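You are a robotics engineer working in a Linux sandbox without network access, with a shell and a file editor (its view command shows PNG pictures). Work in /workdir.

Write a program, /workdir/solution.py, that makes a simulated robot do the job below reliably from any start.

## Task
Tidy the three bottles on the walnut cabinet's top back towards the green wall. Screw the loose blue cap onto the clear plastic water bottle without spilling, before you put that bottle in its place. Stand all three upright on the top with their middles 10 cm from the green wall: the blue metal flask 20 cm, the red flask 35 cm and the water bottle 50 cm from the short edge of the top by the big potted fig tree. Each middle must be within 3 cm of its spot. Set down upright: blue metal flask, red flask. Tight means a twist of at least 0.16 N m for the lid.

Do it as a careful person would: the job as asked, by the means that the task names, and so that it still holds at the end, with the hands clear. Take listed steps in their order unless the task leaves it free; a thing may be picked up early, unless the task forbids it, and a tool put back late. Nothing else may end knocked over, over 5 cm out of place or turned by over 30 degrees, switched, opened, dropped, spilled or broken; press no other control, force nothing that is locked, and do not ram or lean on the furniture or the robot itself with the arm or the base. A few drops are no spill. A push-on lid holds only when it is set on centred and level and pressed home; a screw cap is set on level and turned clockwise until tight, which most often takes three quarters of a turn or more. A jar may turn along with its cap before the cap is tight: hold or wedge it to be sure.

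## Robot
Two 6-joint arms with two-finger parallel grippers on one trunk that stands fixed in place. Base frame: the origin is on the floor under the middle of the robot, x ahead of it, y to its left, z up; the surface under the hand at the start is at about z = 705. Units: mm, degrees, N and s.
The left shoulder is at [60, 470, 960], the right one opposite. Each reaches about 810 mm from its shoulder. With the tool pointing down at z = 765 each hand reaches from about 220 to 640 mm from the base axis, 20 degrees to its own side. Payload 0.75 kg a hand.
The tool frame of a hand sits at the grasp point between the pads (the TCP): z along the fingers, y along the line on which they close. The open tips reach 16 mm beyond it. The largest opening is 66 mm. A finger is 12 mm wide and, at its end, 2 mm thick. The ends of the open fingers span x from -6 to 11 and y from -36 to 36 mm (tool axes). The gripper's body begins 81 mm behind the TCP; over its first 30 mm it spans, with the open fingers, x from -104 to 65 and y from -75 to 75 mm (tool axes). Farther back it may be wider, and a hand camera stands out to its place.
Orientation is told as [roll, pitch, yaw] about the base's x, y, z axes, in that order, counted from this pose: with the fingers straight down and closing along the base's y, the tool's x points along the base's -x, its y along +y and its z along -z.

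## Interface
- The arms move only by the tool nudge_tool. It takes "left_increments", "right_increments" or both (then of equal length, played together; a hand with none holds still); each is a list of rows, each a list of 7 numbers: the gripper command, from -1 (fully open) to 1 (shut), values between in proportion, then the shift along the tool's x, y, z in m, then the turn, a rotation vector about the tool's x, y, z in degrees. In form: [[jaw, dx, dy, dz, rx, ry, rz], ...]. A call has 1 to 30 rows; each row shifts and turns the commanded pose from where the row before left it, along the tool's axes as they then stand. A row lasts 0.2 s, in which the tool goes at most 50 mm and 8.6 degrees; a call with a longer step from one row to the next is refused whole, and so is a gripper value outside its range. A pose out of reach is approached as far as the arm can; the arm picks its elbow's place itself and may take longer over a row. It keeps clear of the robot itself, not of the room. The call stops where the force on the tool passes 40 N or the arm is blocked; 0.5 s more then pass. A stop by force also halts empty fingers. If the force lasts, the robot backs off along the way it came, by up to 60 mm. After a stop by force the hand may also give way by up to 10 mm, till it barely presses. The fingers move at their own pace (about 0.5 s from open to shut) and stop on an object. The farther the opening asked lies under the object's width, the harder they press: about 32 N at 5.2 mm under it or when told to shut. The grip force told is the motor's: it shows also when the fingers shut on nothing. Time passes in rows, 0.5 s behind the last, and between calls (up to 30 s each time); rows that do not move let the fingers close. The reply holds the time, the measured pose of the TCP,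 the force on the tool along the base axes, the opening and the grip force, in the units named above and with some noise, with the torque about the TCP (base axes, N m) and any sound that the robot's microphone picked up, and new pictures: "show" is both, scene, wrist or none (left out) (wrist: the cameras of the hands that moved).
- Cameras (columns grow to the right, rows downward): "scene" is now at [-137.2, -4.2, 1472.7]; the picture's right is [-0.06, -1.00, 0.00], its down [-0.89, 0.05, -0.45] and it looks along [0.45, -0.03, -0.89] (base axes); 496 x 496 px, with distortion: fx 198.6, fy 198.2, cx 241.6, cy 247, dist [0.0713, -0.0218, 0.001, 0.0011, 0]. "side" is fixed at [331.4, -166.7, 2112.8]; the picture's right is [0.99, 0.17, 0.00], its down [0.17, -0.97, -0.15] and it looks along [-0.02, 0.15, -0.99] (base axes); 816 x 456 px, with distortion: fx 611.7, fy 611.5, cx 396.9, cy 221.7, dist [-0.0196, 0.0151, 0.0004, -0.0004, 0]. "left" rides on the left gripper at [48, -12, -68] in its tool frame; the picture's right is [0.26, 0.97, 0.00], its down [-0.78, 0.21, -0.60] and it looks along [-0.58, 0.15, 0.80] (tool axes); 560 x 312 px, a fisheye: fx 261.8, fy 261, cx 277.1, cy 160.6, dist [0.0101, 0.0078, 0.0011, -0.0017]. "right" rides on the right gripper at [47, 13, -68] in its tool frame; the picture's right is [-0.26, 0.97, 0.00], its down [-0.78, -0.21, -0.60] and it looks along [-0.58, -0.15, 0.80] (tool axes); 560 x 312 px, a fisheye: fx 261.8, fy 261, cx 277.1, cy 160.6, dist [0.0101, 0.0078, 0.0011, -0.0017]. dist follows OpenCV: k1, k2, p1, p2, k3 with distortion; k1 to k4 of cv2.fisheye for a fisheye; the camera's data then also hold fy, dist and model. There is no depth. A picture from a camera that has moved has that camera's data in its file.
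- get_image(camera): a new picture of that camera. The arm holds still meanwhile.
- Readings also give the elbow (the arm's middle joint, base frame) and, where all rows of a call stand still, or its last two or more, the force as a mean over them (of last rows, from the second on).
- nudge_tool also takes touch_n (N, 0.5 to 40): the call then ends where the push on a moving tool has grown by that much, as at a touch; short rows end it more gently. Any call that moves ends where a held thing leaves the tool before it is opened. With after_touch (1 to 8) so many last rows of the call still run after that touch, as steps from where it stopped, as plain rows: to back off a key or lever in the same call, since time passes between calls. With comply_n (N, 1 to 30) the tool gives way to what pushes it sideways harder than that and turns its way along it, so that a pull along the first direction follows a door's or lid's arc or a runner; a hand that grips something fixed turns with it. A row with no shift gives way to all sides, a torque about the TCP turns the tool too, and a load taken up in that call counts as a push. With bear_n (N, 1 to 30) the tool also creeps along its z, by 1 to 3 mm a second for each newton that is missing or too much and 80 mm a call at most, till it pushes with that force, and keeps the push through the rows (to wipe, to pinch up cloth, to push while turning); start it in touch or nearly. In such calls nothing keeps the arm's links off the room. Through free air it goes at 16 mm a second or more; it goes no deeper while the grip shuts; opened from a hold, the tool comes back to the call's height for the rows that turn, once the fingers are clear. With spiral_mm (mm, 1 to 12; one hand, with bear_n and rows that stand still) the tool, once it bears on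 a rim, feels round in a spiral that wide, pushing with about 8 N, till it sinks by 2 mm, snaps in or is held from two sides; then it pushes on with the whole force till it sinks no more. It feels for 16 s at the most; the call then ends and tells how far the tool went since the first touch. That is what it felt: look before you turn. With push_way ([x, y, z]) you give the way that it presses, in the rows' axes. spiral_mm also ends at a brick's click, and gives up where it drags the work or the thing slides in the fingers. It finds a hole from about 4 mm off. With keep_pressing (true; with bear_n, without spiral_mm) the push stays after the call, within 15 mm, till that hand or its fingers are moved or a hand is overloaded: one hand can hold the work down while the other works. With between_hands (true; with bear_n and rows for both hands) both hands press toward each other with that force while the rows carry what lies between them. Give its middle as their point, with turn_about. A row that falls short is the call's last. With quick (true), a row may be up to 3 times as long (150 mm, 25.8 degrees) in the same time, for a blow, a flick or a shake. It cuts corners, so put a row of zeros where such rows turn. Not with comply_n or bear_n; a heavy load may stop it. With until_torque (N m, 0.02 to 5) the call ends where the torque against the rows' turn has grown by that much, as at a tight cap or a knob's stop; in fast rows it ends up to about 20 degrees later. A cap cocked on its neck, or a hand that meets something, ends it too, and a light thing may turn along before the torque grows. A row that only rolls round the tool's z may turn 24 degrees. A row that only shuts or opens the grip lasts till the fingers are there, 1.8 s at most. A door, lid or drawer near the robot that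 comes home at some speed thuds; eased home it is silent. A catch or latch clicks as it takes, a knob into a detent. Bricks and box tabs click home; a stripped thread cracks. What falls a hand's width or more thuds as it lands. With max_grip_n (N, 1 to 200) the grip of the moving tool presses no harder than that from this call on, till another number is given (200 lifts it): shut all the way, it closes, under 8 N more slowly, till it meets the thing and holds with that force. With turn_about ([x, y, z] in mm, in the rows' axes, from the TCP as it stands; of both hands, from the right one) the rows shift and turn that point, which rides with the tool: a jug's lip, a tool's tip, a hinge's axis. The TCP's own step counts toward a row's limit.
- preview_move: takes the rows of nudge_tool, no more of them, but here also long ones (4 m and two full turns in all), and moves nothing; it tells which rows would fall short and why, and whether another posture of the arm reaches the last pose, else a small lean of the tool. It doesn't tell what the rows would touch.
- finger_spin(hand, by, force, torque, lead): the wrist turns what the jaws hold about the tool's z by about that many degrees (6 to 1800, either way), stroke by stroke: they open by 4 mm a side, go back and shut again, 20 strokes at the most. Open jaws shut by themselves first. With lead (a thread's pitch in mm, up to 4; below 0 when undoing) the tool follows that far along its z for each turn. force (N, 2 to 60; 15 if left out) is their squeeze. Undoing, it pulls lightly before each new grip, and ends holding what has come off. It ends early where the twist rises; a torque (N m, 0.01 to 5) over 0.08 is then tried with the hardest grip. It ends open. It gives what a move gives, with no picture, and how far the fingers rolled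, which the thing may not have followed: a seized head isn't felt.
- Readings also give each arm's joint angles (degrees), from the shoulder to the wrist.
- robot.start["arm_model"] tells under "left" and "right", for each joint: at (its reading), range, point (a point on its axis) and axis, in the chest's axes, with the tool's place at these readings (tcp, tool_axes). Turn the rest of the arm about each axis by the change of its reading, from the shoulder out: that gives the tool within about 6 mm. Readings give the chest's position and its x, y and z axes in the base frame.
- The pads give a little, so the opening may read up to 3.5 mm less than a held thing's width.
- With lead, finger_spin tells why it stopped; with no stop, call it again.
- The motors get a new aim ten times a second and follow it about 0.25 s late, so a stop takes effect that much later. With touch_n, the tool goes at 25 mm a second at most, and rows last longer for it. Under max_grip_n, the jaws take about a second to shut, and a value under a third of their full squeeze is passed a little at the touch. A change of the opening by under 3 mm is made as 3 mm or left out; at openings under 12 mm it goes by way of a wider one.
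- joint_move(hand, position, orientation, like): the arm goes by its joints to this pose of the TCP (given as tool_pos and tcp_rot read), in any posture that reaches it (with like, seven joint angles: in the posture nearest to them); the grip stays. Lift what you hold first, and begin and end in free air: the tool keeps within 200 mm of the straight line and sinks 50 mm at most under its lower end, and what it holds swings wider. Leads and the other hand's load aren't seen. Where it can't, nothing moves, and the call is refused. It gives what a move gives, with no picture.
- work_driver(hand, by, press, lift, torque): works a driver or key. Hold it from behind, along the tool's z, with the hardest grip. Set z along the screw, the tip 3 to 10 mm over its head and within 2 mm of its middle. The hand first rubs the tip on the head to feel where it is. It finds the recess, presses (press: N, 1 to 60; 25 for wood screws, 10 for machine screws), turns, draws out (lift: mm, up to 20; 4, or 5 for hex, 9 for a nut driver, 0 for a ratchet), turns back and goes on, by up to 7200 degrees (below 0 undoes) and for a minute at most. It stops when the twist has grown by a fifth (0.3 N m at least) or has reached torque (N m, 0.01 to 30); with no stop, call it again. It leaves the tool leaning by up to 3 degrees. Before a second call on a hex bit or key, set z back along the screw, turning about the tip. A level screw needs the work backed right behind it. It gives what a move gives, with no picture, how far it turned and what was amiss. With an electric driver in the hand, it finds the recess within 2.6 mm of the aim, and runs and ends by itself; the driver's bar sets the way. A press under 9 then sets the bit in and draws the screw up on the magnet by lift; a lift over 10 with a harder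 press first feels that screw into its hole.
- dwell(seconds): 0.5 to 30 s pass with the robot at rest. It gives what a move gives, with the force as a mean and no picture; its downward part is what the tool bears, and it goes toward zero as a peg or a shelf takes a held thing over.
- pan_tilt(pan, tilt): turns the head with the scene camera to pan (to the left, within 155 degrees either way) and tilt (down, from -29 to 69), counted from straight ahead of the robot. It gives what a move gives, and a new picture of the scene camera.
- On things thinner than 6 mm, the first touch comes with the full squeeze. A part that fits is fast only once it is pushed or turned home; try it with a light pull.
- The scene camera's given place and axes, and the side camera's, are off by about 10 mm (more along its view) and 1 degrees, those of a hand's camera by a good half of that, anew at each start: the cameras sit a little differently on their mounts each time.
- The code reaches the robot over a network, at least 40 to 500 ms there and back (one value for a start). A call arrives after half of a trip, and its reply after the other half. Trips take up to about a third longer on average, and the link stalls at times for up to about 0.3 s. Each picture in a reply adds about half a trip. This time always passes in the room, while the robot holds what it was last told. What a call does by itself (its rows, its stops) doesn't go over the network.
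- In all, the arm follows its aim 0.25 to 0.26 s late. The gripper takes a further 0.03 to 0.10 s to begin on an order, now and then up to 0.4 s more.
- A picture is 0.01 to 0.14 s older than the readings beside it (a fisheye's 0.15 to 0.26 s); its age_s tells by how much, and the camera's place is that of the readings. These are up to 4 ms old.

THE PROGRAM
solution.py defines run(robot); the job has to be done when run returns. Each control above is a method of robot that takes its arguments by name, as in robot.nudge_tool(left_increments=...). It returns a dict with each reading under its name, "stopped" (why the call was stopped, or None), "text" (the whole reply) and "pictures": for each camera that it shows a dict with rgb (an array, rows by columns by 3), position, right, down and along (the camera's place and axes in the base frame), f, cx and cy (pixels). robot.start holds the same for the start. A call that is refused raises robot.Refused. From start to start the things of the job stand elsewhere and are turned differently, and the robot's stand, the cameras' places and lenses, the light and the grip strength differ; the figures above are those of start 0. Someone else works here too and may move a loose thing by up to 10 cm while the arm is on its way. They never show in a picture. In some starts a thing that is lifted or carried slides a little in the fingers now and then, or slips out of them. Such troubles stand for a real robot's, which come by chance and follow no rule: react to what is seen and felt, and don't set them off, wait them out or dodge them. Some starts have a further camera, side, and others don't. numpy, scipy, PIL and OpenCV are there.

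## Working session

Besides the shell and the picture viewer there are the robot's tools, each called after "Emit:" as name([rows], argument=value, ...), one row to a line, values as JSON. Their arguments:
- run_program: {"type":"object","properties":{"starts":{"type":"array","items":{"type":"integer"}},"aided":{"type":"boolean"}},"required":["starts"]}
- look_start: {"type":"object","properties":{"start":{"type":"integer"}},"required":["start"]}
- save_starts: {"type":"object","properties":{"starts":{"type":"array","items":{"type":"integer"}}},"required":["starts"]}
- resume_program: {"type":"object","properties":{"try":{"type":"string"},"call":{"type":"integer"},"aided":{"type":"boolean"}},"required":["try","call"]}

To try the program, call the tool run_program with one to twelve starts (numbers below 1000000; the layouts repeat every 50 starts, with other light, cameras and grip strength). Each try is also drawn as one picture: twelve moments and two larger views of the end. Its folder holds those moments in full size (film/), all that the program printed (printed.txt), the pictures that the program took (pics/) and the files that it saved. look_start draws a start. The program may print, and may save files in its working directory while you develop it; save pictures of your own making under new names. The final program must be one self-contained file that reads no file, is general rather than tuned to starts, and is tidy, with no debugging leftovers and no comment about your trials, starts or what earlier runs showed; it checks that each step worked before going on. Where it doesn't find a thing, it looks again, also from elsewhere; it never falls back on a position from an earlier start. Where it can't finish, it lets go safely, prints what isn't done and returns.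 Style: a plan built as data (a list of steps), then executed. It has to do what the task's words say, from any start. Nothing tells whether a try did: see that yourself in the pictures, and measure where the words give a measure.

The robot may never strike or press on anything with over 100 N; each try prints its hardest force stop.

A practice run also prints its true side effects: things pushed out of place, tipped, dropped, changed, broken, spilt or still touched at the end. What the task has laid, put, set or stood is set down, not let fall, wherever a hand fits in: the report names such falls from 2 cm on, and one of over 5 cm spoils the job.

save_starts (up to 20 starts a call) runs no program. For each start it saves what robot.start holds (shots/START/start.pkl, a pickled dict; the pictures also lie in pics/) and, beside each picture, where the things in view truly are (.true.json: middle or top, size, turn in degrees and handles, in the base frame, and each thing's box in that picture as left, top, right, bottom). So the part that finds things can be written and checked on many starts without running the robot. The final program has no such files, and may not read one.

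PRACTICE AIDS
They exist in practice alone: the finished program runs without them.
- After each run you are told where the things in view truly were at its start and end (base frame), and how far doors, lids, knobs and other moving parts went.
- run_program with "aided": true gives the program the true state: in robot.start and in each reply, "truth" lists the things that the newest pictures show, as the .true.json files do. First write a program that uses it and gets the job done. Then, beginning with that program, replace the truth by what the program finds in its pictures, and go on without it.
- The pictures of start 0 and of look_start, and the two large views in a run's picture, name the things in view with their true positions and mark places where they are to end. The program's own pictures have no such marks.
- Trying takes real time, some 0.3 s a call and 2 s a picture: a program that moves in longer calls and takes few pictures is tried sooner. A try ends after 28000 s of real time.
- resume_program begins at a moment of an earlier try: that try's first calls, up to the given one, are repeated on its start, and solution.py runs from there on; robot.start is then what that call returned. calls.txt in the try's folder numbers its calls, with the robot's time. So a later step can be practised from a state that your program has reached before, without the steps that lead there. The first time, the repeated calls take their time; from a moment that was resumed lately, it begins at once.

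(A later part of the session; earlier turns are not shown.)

View /tmp/m.png

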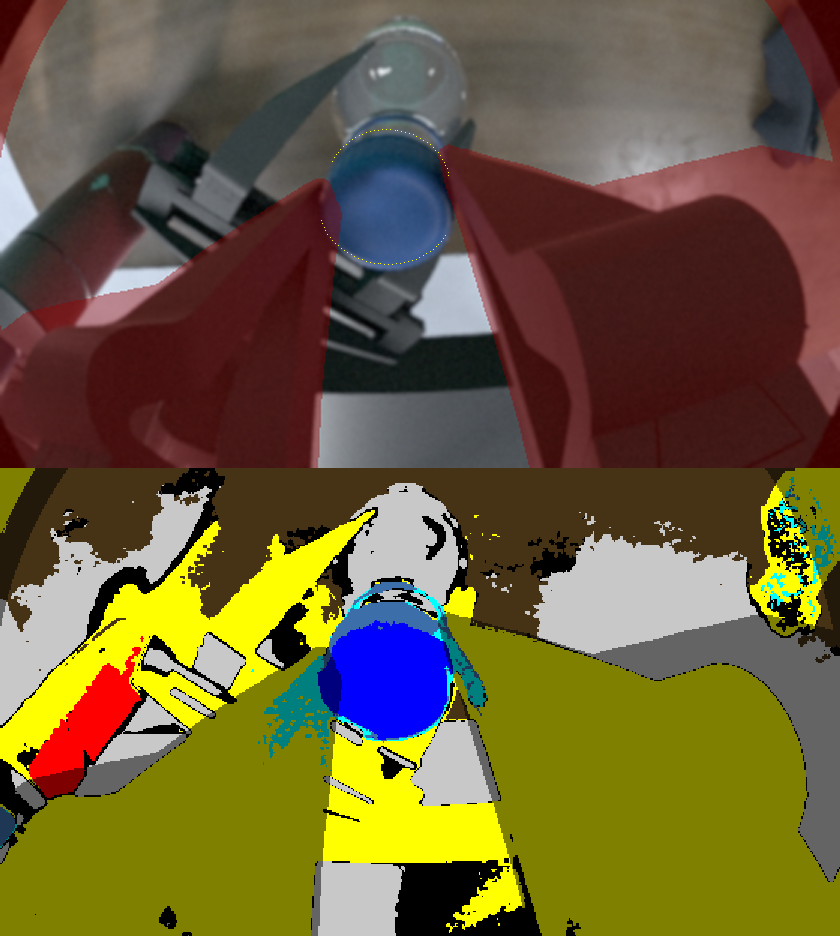

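```bash
cd /workdir; ls; ls src dev runs; wc -l src/*; cat mk.sh; cat src/10_head.py src/20_geom.py src/30_space.py
```

```text
__pycache__
dev
mk.sh
pics
runs
shots
solution.py
src
start0
summ.py
dev:
base.py
cam.py
design.py
e1.py
e2.py
e3.py
e4.py
e5.py
e6.py
e7.py
e8.py
e9.py
ed.py
exp.py
feas.py
fing.py
fingerfit.py
fingerfit2.py
full.py
fuzz.py
kin.py
layouts.pkl
lib.py
log.py
mont.py
mounts.pkl
new.py
plansim.py
posefit.py
poses.pkl
rep.py
sight.pkl
state4.pkl
vis.py
x1.py
x2.py
x3.py
x4.py
x5.py
x6.py
x7.py
x8.py
x9.py

runs:
003_start0
004_start0
005_start1
005_start4
005_start6
006_start4
007_start4
008_start4
009_start4
010_start4
011_start4
012_start0
013_start11
013_start16
013_start2
013_start25
013_start28
013_start31
013_start6
014_start0
015_start0
016_start0
017_start0
018_start0
019_start0
020_start0
021_start0
022_start0
023_start0
024_start0
025_start1
025_start3
026_start1
026_start16
026_start24
027_start1
028_start1
029_start1
029_start2
029_start4
029_start5
029_start6
029_start7

src:
10_head.py
20_geom.py
30_space.py
40_cam.py
45_lines.py
47_things.py
50_arm.py
55_cal.py
70_job.py
75_carry.py
78_room.py
80_cap.py
90_plan.py
   28 src/10_head.py
  124 src/20_geom.py
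   76 src/30_space.py
  129 src/40_cam.py
   95 src/45_lines.py
  115 src/47_things.py
  192 src/50_arm.py
   85 src/55_cal.py
  149 src/70_job.py
  206 src/75_carry.py
  170 src/78_room.py
  137 src/80_cap.py
   76 src/90_plan.py
 1582 total
#!/bin/bash
cd /workdir; if [ -z "$1" ]; then cat src/*.py | grep -v "^ *print('DEV" > solution.py; else cat src/*.py dev/log.py "$@" > solution.py; fi; python3 -m py_compile solution.py
"""Cap the water bottle and stand it and the two flasks in a row by the green wall.

Lengths are in mm and angles in degrees, in the robot's base frame.
"""
from dataclasses import dataclass, field, replace
from itertools import product

import cv2
import numpy as np
from scipy import ndimage
from scipy.spatial.distance import cdist
from scipy.spatial.transform import Rotation

TABLE_Z = 705.0
TABLE_DEPTH = 380.0
FROM_WALL = 100.0
FROM_EDGE = {"blue flask": 200.0, "red flask": 350.0, "water bottle": 500.0}
BLUE, RED, BOTTLE, CAP = "blue flask", "red flask", "water bottle", "cap"
RADIUS = {BLUE: 33.0, RED: 33.0, BOTTLE: 32.0, CAP: 16.0}
HEIGHT = {BLUE: 221.0, RED: 221.0, BOTTLE: 218.0, CAP: 13.0}
PLATE_FRONT, PLATE_TOP = 190.0, 833.0      # the robot's own base plate
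UP = np.array([0.0, 0.0, 1.0])


class Trouble(Exception):
    """A step did not work."""


# ---------------------------------------------------------------- geometry

def unit(v):
    v = np.asarray(v, float)
    return v / (np.linalg.norm(v, axis=-1, keepdims=True) + 1e-12)


def turn(vector):
    """Rotation matrix of a rotation vector."""
    return cv2.Rodrigues(np.radians(np.asarray(vector, float)))[0]


def turn_vector(matrix):
    return Rotation.from_matrix(matrix).as_rotvec(degrees=True)


def about(axis, angle):
    """Rotation matrices about the y (1) or z (2) axis, for an array of angles."""
    angle = np.radians(angle)
    i, j = (axis + 1) % 3, (axis + 2) % 3
    matrix = np.zeros(np.shape(angle) + (3, 3))
    matrix[..., axis, axis] = 1
    matrix[..., i, i] = matrix[..., j, j] = np.cos(angle)
    matrix[..., j, i], matrix[..., i, j] = np.sin(angle), -np.sin(angle)
    return matrix


def aim(heading, pitch, roll=0.0):
    """Tool axes with the fingers along a heading, pitched down; at roll 0 the camera is underneath."""
    return about(2, heading) @ about(1, 90.0 + np.asarray(pitch)) @ about(2, roll)


def level(heading):
    return about(2, heading)[..., 0]


def bearing(v):
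    return np.degrees(np.arctan2(v[..., 1], v[..., 0]))


def at(xy, z):
    xy = np.asarray(xy, float)[..., :2]
    return np.concatenate([xy, np.broadcast_to(z, xy.shape[:-1])[..., None]], -1)


def apart(a, b):
    return np.linalg.norm(np.asarray(a)[..., :2] - np.asarray(b)[..., :2], axis=-1)


def wrap(angle):
    return (np.asarray(angle) + 180.0) % 360.0 - 180.0


def fit(residuals, x, plain, scale=1.0, rounds=12):
    """Gauss-Newton fit. The first `plain` residuals count in full, outliers among the rest hardly."""
    x = np.array(x, float)
    for _ in range(rounds):
        r = residuals(x)
        jacobian = np.stack([(residuals(x + step) - r) / 1e-3 for step in 1e-3 * np.eye(len(x))], 1)
        width = max(scale, 1.5 * np.median(np.abs(r[plain:]))) if len(r) > plain else scale
        weight = 1 / (1 + (r / width) ** 2)
        weight[:plain] = 1
        normal = jacobian.T @ (jacobian * weight[:, None])
        step = np.linalg.solve(normal, jacobian.T @ (weight * r))
        x -= step
        if np.abs(step).max() < 0.005:
            break
    return x, residuals(x)[plain:], np.linalg.inv(normal)


class Links:
    """Kinematics of one arm: waist, shoulder, elbow and a roll-pitch-roll wrist."""

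    JOINTS = [0, 1, 3, 4, 5, 6]

    def __init__(self, start, side):
        model = start["arm_model"][side]
        points = np.array(model["point"])[self.JOINTS] + start["chest position"]
        tcp = np.array(model["tcp"]) + start["chest position"]
        self.limits = np.array(model["range"], float)[self.JOINTS]
        self.sense = np.sign(model["axis"][0][2])
        self.shoulder = points[1]
        upper = points[2] - points[1]
        self.upper = np.linalg.norm(upper)
        self.fore = np.linalg.norm(points[4] - points[2])
        self.hand = np.linalg.norm(tcp - points[4])
        self.crank = np.degrees(np.arccos(upper[2] / self.upper))
        outward = upper @ level(self.sense * model["at"][0])
        self.crank = np.copysign(self.crank, outward) - model["at"][1]

    def joints(self, q):
        """Elbow, wrist, TCP and tool axes for joint angles (any number of sets)."""
        q = np.moveaxis(np.asarray(q, float), -1, 0)
        waist = about(2, self.sense * q[0])
        elbow = self.shoulder + self.upper * (waist @ about(1, q[1] + self.crank))[..., 2]
        forearm = waist @ about(1, q[1] + q[2])
        wrist = elbow + self.fore * forearm[..., 2]
        axes = forearm @ about(2, self.sense * q[3]) @ about(1, q[4]) @ about(2, self.sense * q[5])
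        return elbow, wrist, wrist + self.hand * axes[..., 2], axes

    def pose(self, q):
        return self.joints(q)[2:]

    def solve(self, tcp, axes, bend):
        """Joint angles for tool poses, with the wrist bent down (1) or up (-1); nan out of reach."""
        reach = tcp - self.hand * axes[..., 2] - self.shoulder
        span = np.linalg.norm(reach, axis=-1)
        slope = np.degrees(np.arccos(reach[..., 2] / span))
        with np.errstate(invalid="ignore"):
            rise, fall = (np.degrees(np.arccos((a * a + span * span - b * b) / (2 * a * span)))
                          for a, b in ((self.upper, self.fore), (self.fore, self.upper)))
        m = np.swapaxes(about(2, bearing(reach)) @ about(1, slope + fall), -1, -2) @ axes
        angles = [self.sense * bearing(reach), slope - rise - self.crank, rise + fall + self.crank,
                  self.sense * bearing(bend * m[..., 2]),
                  bend * np.degrees(np.arccos(np.clip(m[..., 2, 2], -1, 1))),
                  self.sense * bearing(bend * m[..., 2, :] * [-1, 1, 0])]
        return np.stack(np.broadcast_arrays(*angles), -1)

    def within(self, q, margin=6.0):
        """Whether joint angles keep clear of the stops, of a stretched elbow and of a straight wrist."""
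        inside = ((q > self.limits[:, 0] + margin) & (q < self.limits[:, 1] - margin)).all(-1)
        return inside & (q[..., 2] > self.crank + 40 + margin) & (np.abs(q[..., 4]) > 2 * margin)


# ---------------------------------------------------------------- free space

def block(x, y, z, counts):
    grid = np.meshgrid(*(np.linspace(*span, n) for span, n in zip((x, y, z), counts)))
    return np.stack(grid, -1).reshape(-1, 3)


HAND_BODY = np.vstack([block((-32, 30), (-75, 75), (-125, -81), (3, 7, 2)),
                       block((45, 65), (-28, 28), (-110, -55), (2, 3, 3)),
                       block((-104, -50), (-25, 25), (-135, -81), (3, 3, 2))])


def finger_hull(opening):
    sections = [(16, -2, 9, 3), (-5, -9, 13, 12), (-28, -17, 18, 20), (-55, -26, 24, 31)]
    return np.array([(x, side * (opening / 2 + y), z) for z, back, front, thick in sections
                     for x in (back, front) for y in (0, thick) for side in (-1, 1)])


def arm_hull(links, q, opening):
    """Balls (middles and radii) that stand for the hand and the forearm."""
    elbow, wrist, tcp, axes = links.joints(q)
    hand = np.vstack([HAND_BODY, finger_hull(opening)])
    spine = [wrist + share * (tcp - wrist) for share in (0.0, 0.15, 0.3)]
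    spine += [wrist + share * (elbow - wrist) for share in np.linspace(0.125, 1, 8)]
    middles = np.concatenate([tcp[..., None, :] + hand @ np.swapaxes(axes, -1, -2), np.stack(spine, -2)], -2)
    return middles, np.r_[np.zeros(len(hand)), np.full(3, 42.0), np.full(8, 36.0)]


@dataclass
class Room:
    """The corner where the wall meets the top's short edge, and where the things stand."""
    corner: np.ndarray
    yaw: float = 0.0
    things: dict = field(default_factory=dict)
    hand: tuple = ()        # the balls of a hand that is planned to be there

    def place(self, from_wall, from_edge):
        return (self.corner - from_wall * level(self.yaw) - from_edge * level(self.yaw + 90))[..., :2]

    def from_wall(self, points):
        return (self.corner[:2] - np.asarray(points)[..., :2]) @ level(self.yaw)[:2]

    def from_edge(self, points):
        return (self.corner[:2] - np.asarray(points)[..., :2]) @ level(self.yaw + 90)[:2]

    def goal(self, name):
        return self.place(FROM_WALL, FROM_EDGE[name])

    def foot(self, xy):
        return at(xy, self.corner[2])

    def having(self, name, xy):
        return replace(self, things={**self.things, name: np.asarray(xy, float)[:2]})

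    def spots(self, step):
        """A grid of places on the top."""
        from_wall, from_edge = np.meshgrid(np.arange(60, TABLE_DEPTH - 50, step), np.arange(70, 760, step))
        return self.place(from_wall.reshape(-1, 1), from_edge.reshape(-1, 1))

    def clearance(self, middles, radii, but=()):
        """Least gap between sets of balls and the wall, the robot's plate and the things."""
        x, z = middles[..., 0], middles[..., 2]
        gaps = [self.from_wall(middles), np.hypot(np.maximum(x - PLATE_FRONT, 0), np.maximum(z - PLATE_TOP, 0))]
        for name, xy in self.things.items():
            if name not in but:
                out, over = apart(middles, xy) - RADIUS[name], z - TABLE_Z - HEIGHT[name]
                gaps.append(np.hypot(np.maximum(out, 0), np.maximum(over, 0)) + np.minimum(np.maximum(out, over), 0))
        return (np.min(gaps, 0) - radii).min(-1)

    def elbow_room(self, name, xy):
        """Least gap that a thing standing at xy has to the other things, the wall and the front edge."""
        gaps = [self.from_wall(xy), TABLE_DEPTH - self.from_wall(xy), np.asarray(xy)[..., 0] - PLATE_FRONT]
        gaps += [apart(xy, place) - RADIUS[other] for other, place in self.things.items() if other != name]
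        return np.min(gaps, 0) - RADIUS[name]
```

```bash
cd /workdir; cat src/40_cam.py src/45_lines.py src/47_things.py
```

```text
# ---------------------------------------------------------------- pictures

def sample(image, pixels):
    """Image values at pixel positions; nan outside the picture."""
    flat = np.asarray(pixels, np.float32).reshape(-1, 2)
    planes = image.reshape(*image.shape[:2], -1)
    values = [ndimage.map_coordinates(planes[..., k], flat.T[::-1], order=1, cval=np.nan)
              for k in range(planes.shape[2])]
    return np.stack(values, -1).reshape(np.shape(pixels)[:-1] + image.shape[2:])


class View:
    """A picture with its lens and with the place (eye, axes) from which it was taken."""

    def __init__(self, picture):
        self.eye = np.array(picture["position"], float)
        axes = np.column_stack([picture["right"], picture["down"], picture["along"]])
        self.axes = Rotation.from_matrix(axes).as_matrix()
        self.focal = np.array([picture["f"], picture.get("fy", picture["f"])], float)
        self.centre = np.array([picture["cx"], picture["cy"]], float)
        self.dist = np.array(picture.get("dist", np.zeros(5)), float)
        self.fisheye = picture.get("model") == "fisheye"
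        self.image = cv2.GaussianBlur(np.asarray(picture["rgb"], np.float32), (0, 0), 0.7)
        self.free = np.ones(self.image.shape[:2], bool)
        soft = cv2.GaussianBlur(self.image, (0, 0), 0.5) + 4
        self.light = light = soft.mean(-1)
        green, blue = np.log(soft[..., 1] / soft[..., 0]), np.log(soft[..., 2] / soft[..., 1])
        self.wall = (green > 0.7) & (blue < 0.1) & (blue > -0.4) & (light > 22)
        self.wood = (green < 0.2) & (green > -0.5) & (blue < -0.11) & (light > 15) & (light < 130)
        self.floor = (np.abs(green) < 0.25) & (blue > -0.08) & (light > 85)
        usual = np.median(light[self.wood | self.wall]) if (self.wood | self.wall).any() else 60.0
        self.colours = {BLUE: (green > 0.25) & (blue > 0.13) & (blue < 0.45) & (light > 0.35 * usual),
                        RED: green < -0.55,
                        CAP: (green > 0.3) & (blue > 0.42),
                        "ring": (green > 0.15) & (blue > 0.17),
                        "clear": (np.abs(green - 0.08) < 0.25) & (np.abs(blue - 0.08) < 0.19) & (light > 1.05 * usual),
                        "black": (light < 0.45 * usual) | (light < 0.8 * usual) & (green > -0.1) & (np.abs(blue) < 0.16)}

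    def placed(self, eye, axes):
        other = object.__new__(View)
        other.__dict__.update(self.__dict__, eye=eye, axes=axes)
        return other

    def nudged(self, change):
        return self.placed(self.eye + change[:3], turn(change[3:6]) @ self.axes)

    def pixels(self, v):
        """Pixels of directions given in the camera's own axes."""
        k = self.dist
        if self.fisheye:
            r = np.hypot(v[..., 0], v[..., 1]) + 1e-9
            t = np.minimum(np.arctan2(r, v[..., 2]), 1.5)
            bent = t * np.polyval([k[3], k[2], k[1], k[0], 1], t * t)
            return v[..., :2] * (bent / r)[..., None] * self.focal + self.centre
        x, y = np.moveaxis(np.clip(v[..., :2] / np.maximum(v[..., 2:], 1e-6), -1.5, 1.5), -1, 0)
        r2 = x * x + y * y
        gain = np.polyval([k[4], k[1], k[0], 1], r2)
        bent = [x * gain + 2 * k[2] * x * y + k[3] * (r2 + 2 * x * x),
                y * gain + 2 * k[3] * x * y + k[2] * (r2 + 2 * y * y)]
        return np.stack(bent, -1) * self.focal + self.centre

    def project(self, points):
        return self.pixels((np.asarray(points, float) - self.eye) @ self.axes)

    def directions(self, pixels):
        """Unit directions of pixels, in the camera's own axes."""
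        m = (np.asarray(pixels, float) - self.centre) / self.focal
        if self.fisheye:
            t = bent = np.linalg.norm(m, axis=-1, keepdims=True) + 1e-9
            for _ in range(8):
                t = bent / np.polyval([*self.dist[3::-1], 1], t * t)
            return np.concatenate([m * np.sin(t) / bent, np.cos(t)], -1)
        v = np.concatenate([m, np.ones(m.shape[:-1] + (1,))], -1)
        for _ in range(12):
            v[..., :2] += m - (self.pixels(v) - self.centre) / self.focal
        return unit(v)

    def on_plane(self, pixels, z):
        rays = self.directions(pixels) @ self.axes.T
        return self.eye + rays * ((z - self.eye[2]) / rays[..., 2:])

    def shows(self, pixels):
        """Whether pixels lie in the picture and are not covered by the robot."""
        return sample(self.free.astype(np.float32), pixels) > 0.99

    def cover(self, corners, margin):
        """Mark a polygon in space as covered by the robot."""
        rim = np.linspace(corners, np.roll(corners, -1, 0), 12, axis=1).reshape(-1, 3)
        polygon = [np.round(self.project(rim)).astype(np.int32)]
        mask = cv2.fillPoly(np.zeros(self.free.shape, np.uint8), polygon, 1)
        self.free = self.free & (cv2.polylines(mask, polygon, True, 1, 2 * margin) == 0)

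    def cover_balls(self, middles, radii):
        """Mark balls in space as covered by the robot."""
        mask = np.zeros(self.free.shape, np.uint8)
        local = (middles - self.eye) @ self.axes
        for (column, row), radius, (_, _, depth) in zip(self.pixels(local), radii, local):
            if depth > 50:
                cv2.circle(mask, (int(column), int(row)), int(self.focal[0] * (radius + 16) / depth), 1, -1)
        self.free = self.free & (mask == 0)

    def snap(self, pixels, normals, reach, blue=False):
        """The strongest step of colour (or fall of blueness) along each normal, and its strength."""
        steps = np.arange(-reach - 1, reach + 1.01, 0.5)
        across = pixels[:, None] + steps[:, None] * normals[:, None]
        along = (normals[:, ::-1] * [1, -1])[:, None]
        profile = sample(self.image, np.stack([across + k * along for k in (-1, 0, 1)])).mean(0)
        change = profile[:, 2:] - profile[:, :-2]
        slope = change @ [0.5, 0.5, -1] if blue else np.linalg.norm(change, axis=-1)
        outside = np.isnan(slope).any(1)
        slope = np.nan_to_num(slope)
        best = np.clip(slope.argmax(1), 1, slope.shape[1] - 2)
        before, peak, after = (slope[np.arange(len(pixels)), best + k] for k in (-1, 0, 1))
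        shift = steps[best + 1] + np.clip((before - after) / np.minimum(before - 2 * peak + after, -1e-6), -2, 2) / 4
        return pixels + shift[:, None] * normals, np.where(outside | (np.abs(shift) > reach), 0, peak)

    def border(self, one, other):
        """Exact pixels on the border between two masks."""
        ramp = cv2.GaussianBlur(other.astype(np.float32) - one, (0, 0), 2.0)
        near = [cv2.blur(mask.astype(np.float32), (13, 13)) > 0.22 for mask in (one, other)]
        side = ramp > 0
        crossing = (side[:-1, :-1] != side[1:, :-1]) | (side[:-1, :-1] != side[:-1, 1:])
        rows, columns = np.nonzero(crossing & (near[0] & near[1] & self.free)[:-1, :-1])
        down, right = np.gradient(ramp)
        normals = unit(np.stack([right[rows, columns], down[rows, columns]], -1))
        pixels, strength = self.snap(np.stack([columns, rows], -1) + 0.5, normals, 3)
        return pixels[strength > 3]


# ---------------------------------------------------------------- the room's edges and the fingers in pictures

# Three straight edges of a finger in the tool's axes, from its inner face outwards.
FINGER_EDGES = np.array([[[7.5, 0.25, 16.33], [-1.46, 0.02, 15.72]],
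                         [[-1.46, 0.02, 15.72], [-23.44, 6.01, -47.95]],
                         [[8.77, 1.27, 15.05], [17.76, 19.3, -27.95]]])
FINGER_OUTLINE = np.array([[8.8, 1.3, 15], [7.5, 0, 16.5], [-1.5, 0, 16], [-31, 8, -70], [-20, 45, -100],
                           [34, 45, -70], [30, 30, -45], [17.8, 19.3, -28]])


def room_borders(view):
    """Directions to the wall's foot, the top's short edge and the wall's upright end."""
    pairs = (view.wood, view.wall), (view.wood, view.floor), (view.wall, ~view.wall)
    return [view.directions(view.border(*pair)) for pair in pairs]


def room_planes(eye, room):
    """Normals of the planes through the eye and each of the room's three edges."""
    edges = np.array([level(room.yaw + 90), level(room.yaw), UP])
    return unit(np.cross((room.corner - eye)[..., None, :], edges))


def straight_part(directions, normal, tolerance):
    """Both ends of the best straight run of directions that lies close to a plane, or None."""
    directions = directions[np.abs(directions @ normal) < np.radians(tolerance)]
    if len(directions) < 30:
        return None
    first, second = np.random.default_rng(0).choice(directions, (2, 300))
    normals = unit(np.cross(first, second))
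    normals = normals[np.abs(normals @ normal) > np.cos(np.radians(1.5 * tolerance))]
    support = np.abs(normals @ directions.T) < 0.003
    if not len(normals) or support.sum(1).max() < 30:
        return None
    run = directions[support[support.sum(1).argmax()]]
    middle, along, _ = np.linalg.svd(run, full_matrices=False)[2]
    middle *= np.sign(middle @ run[0])
    return unit([middle + end * along for end in np.percentile(run @ along / (run @ middle), [8, 92])])


def commonest(values, width):
    """The middle of the densest band of values."""
    near = np.abs(values[:, None] - values) < width
    return np.median(values[near[near.sum(1).argmax()]])


def rough_room(view):
    """The room's corner from one picture, trusting the camera's given place; None if it does not show."""
    foot, edge = (view.on_plane(view.border(view.wood, other), TABLE_Z) for other in (view.wall, view.floor))
    foot = foot[(foot[:, 0] > 350) & (foot[:, 0] < 900) & (np.abs(foot[:, 1]) < 500)]
    if len(foot) < 30:
        return None
    wall = commonest(foot[:, 0], 15)
    edge = edge[(edge[:, 0] < wall) & (edge[:, 0] > wall - 300) & (edge[:, 1] > foot[:, 1].max() - 120)]
    return Room(np.array([wall, commonest(edge[:, 1], 10), TABLE_Z])) if len(edge) >= 15 else None


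def fit_mount(view, opening):
    """Fit a hand camera's place in the tool's axes to the fingers' outlines against the wall.

    Gives the corrected view and its covariance, or None if the fingers do not show well.
    """
    if view.wall.mean() < 0.2:
        return None
    wall = view.wall & (view.light > 0.55 * np.median(view.light[view.wall]))
    pixels = view.border(wall, ~wall)
    edges = np.concatenate([FINGER_EDGES * [1, side, 1] + [0, side * opening / 2, 0] for side in (-1, 1)])
    marks = np.concatenate([np.linspace(a, a + unit(b - a) * min(35, np.linalg.norm(b - a)), 10) for a, b in edges])
    blank = np.ones(wall.shape, np.uint8)
    columns, rows = np.clip(np.round(pixels).astype(int), 0, np.array(wall.shape[::-1]) - 1).T
    blank[rows, columns] = 0
    distance = np.minimum(cv2.distanceTransform(blank, cv2.DIST_L2, 3), 12)
    shifts = block(*[(-18, 18)] * 3, [25] * 3)
    cost = np.nan_to_num(sample(distance, view.project(marks - shifts[:, None])), nan=12).mean(1)
    change = np.r_[shifts[cost.argmin()], 0, 0, 0]
    directions, focal = view.directions(pixels), view.focal[0]
    for tolerance in (6, 3, 1.5):
        guess = view.nudged(change)
        owned = []
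        for a, b in unit(edges - guess.eye) @ guess.axes:
            normal = unit(np.cross(a, b))
            along = np.arctan2(directions @ np.cross(normal, a), directions @ a)
            on_edge = (along > 0.012) & (along < np.arccos(a @ b) - 0.012)
            owned.append(directions[on_edge & (np.abs(directions @ normal) * focal < tolerance)])

        def residuals(x):
            moved = view.nudged(x)
            normals = unit(np.cross(*np.swapaxes(edges - moved.eye, 0, 1))) @ moved.axes
            return np.concatenate([x[:3] / 8, x[3:] / 0.3] + [own @ n * focal / 2 for own, n in zip(owned, normals)])

        change, errors, covariance = fit(residuals, change, 6, 0.3)
    if min(len(owned[k]) for k in (1, 2, 4, 5)) < 40 or np.median(np.abs(errors)) > 0.25:
        return None
    return view.nudged(change), covariance


# ---------------------------------------------------------------- the things in pictures

RING, CAPPED = "neck ring", "cap on the bottle"
RING_HEIGHT = 199.0
CAP_HEIGHT_WHEN_TIGHT = 203.5       # of the cap's lower rim above the bottle's foot

# Parts of each thing's outline: (kind, colour, radius and height, and for a side a second such pair).
SHAPES = {name: [("side", name, 33, 90, 33, 215), ("far", "black", 33, 221), ("near", "black", 33, 221)]
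          for name in (BLUE, RED)}
SHAPES[BOTTLE] = [("side", "clear", 32, 15, 32, 125), ("side", "clear", 30, 135, 15, 185), ("near", "clear", 32, 3)]
SHAPES[CAP] = [("far", CAP, 15.7, 12.6), ("near", CAP, 15.9, 0.3)]
SHAPES[RING] = [("flank", "ring", 16.2, RING_HEIGHT + 2), ("near", "ring", 15.5, RING_HEIGHT - 1)]
SHAPES[CAPPED] = [("far", CAP, 15.7, CAP_HEIGHT_WHEN_TIGHT + 12.6), ("near", "ring", 16, RING_HEIGHT - 2)]
ARCS = {"near": (0, 70), "flank": (75, 105), "far": (105, 180)}     # degrees round from the eye's side


def outline(part, feet, eye, grow=0.0, count=16):
    """Points on a part of the outline of things standing at `feet`, as seen from the eye."""
    kind, _, *sizes = part
    radii, heights = np.linspace(sizes[:2], sizes[-2:], count).T
    if kind == "side":
        angles = np.degrees(np.arccos(np.minimum(radii / apart(eye, feet)[..., None], 0.98)))
    else:
        angles = np.linspace(*ARCS[kind], count)
    headings = np.radians(bearing(eye - feet)[..., None] + angles * (-1) ** np.arange(count))
    outward = np.stack([np.cos(headings), np.sin(headings), np.zeros_like(headings)], -1)
    return feet[..., None, :] + (radii + grow)[:, None] * outward + heights[:, None] * UP


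def likeness(view, shape, feet, band):
    """How well things at `feet` match a picture: their colour just inside the outline and not outside."""
    total = 0.0
    for part in SHAPES[shape]:
        own = view.colours[part[1]].astype(np.float32)
        against = view.wood | view.wall | (part[0] == "side") & (view.colours[RED] | view.colours[BLUE])
        against &= ~view.colours[part[1]]
        inside = sample((own - 0.5 * against) * view.free, view.project(outline(part, feet, view.eye, -band)))
        outside = sample(own * view.free, view.project(outline(part, feet, view.eye, band)))
        weight = 0.5 if part[1] == "black" else 1.0
        total = total + weight * (np.nan_to_num(inside) - np.nan_to_num(outside)).mean(-1)
    return total / 2


def best_place(views, shape, feet, band):
    scores = sum(likeness(view, shape, feet, band) for view in views)
    return feet[scores.argmax()], scores.max()


def around(foot, reach, step):
    return foot + block((-reach, reach), (-reach, reach), (0, 0), (int(2 * reach / step) + 1,) * 2 + (1,))


def search(views, name, room):
    """The place on the top where a thing most likely stands, roughly, and its likeness there."""
    feet = block((15, TABLE_DEPTH), (15, 850), (0, 0), (54, 120, 1))
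    feet = room.corner - feet @ about(2, room.yaw).T
    foot, _ = best_place(views, name, feet[feet[:, 0] > PLATE_FRONT], 8)
    return best_place(views, name, around(foot, 12, 1.5), 6)


def edges_near(view, shape, foot, span):
    """Points of an outline (from its foot), the edges seen within `span` pixels of them, and their normals."""
    found = []
    for part in SHAPES[shape]:
        rim, wider = (outline(part, foot, view.eye, grow, 40) for grow in (0, 0.1))
        pixels = view.project(rim)
        along = UP if part[0] == "side" else np.cross(UP, wider - rim)
        normals = unit(view.project(rim + 0.1 * unit(along)) - pixels)[:, ::-1] * [1, -1]
        normals *= np.sign(np.sum(normals * (view.project(wider) - pixels), 1))[:, None]
        edges, strength = view.snap(pixels, normals, span, blue=part[1] in (CAP, "ring"))
        keep = view.shows(pixels) & (strength > 2.5)
        found.append((rim[keep] - foot, edges[keep], normals[keep]))
    return [np.vstack(column) for column in zip(*found)]


def measure(views, shape, foot, reach=14.0, free_height=3.0):
    """The exact foot of a thing that stands near `foot`, from its edges in close pictures; or None."""
    guesses, scores = zip(*(best_place([view], shape, around(foot, reach, 1.0), 1.2 if shape == RING else 2.5)
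                            for view in views))
    for span in (5, 3, 2):
        seen = [edges_near(view, shape, guess, span) for view, guess in zip(views, guesses)]
        if min(len(points) for points, _, _ in seen) < 20:
            return None

        def residuals(x):
            misses = [np.sum((view.project(x + points) - edges) * normals, 1) / 1.5
                      for view, (points, edges, normals) in zip(views, seen)]
            return np.concatenate([(x - foot) / [30, 30, free_height], *misses])

        exact, errors, covariance = fit(residuals, np.mean(guesses, 0), 3, 0.5)
        guesses = [exact] * len(views)
    fitting = np.abs(errors) < 0.8
    print('DEV measure', shape, np.round(scores, 2).tolist(), fitting.sum(), len(fitting), np.sqrt(np.diag(covariance)).round(2).tolist(), end='; ')
    return exact if min(scores) > 0.12 and fitting.sum() >= 20 and fitting.mean() > 0.55 else None


def from_the_side(view, foot, heights):
    """The middle of the blue band round the bottle's neck between two heights, seen from beside it; or None."""
    patches = ndimage.label(view.colours["ring"] & view.free)[0]
    rows, columns = np.nonzero(patches)
    rays = view.directions(np.stack([columns, rows], -1)) @ view.axes.T
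    ahead, distance = bearing(foot - view.eye), apart(foot, view.eye)
    headings = wrap(bearing(rays) - ahead)
    rise = view.eye[2] - foot[2] + (distance - 8) * rays[:, 2] / np.linalg.norm(rays[:, :2], axis=1)
    near = (np.abs(np.radians(headings)) * distance < 40) & (rise > heights[0]) & (rise < heights[1])
    if near.sum() < 60:
        return None
    patch = patches[rows, columns]
    headings = headings[near & (patch == np.bincount(patch[near]).argmax())]
    first, last = np.percentile(headings, [0.5, 99.5])
    width = 2 * distance * np.sin(np.radians(last - first) / 2)
    print('DEV side', len(headings), round(width, 1), end='; ')
    return at(view.eye + distance * level(ahead + (first + last) / 2), foot[2]) if 25 < width < 40 else None
```

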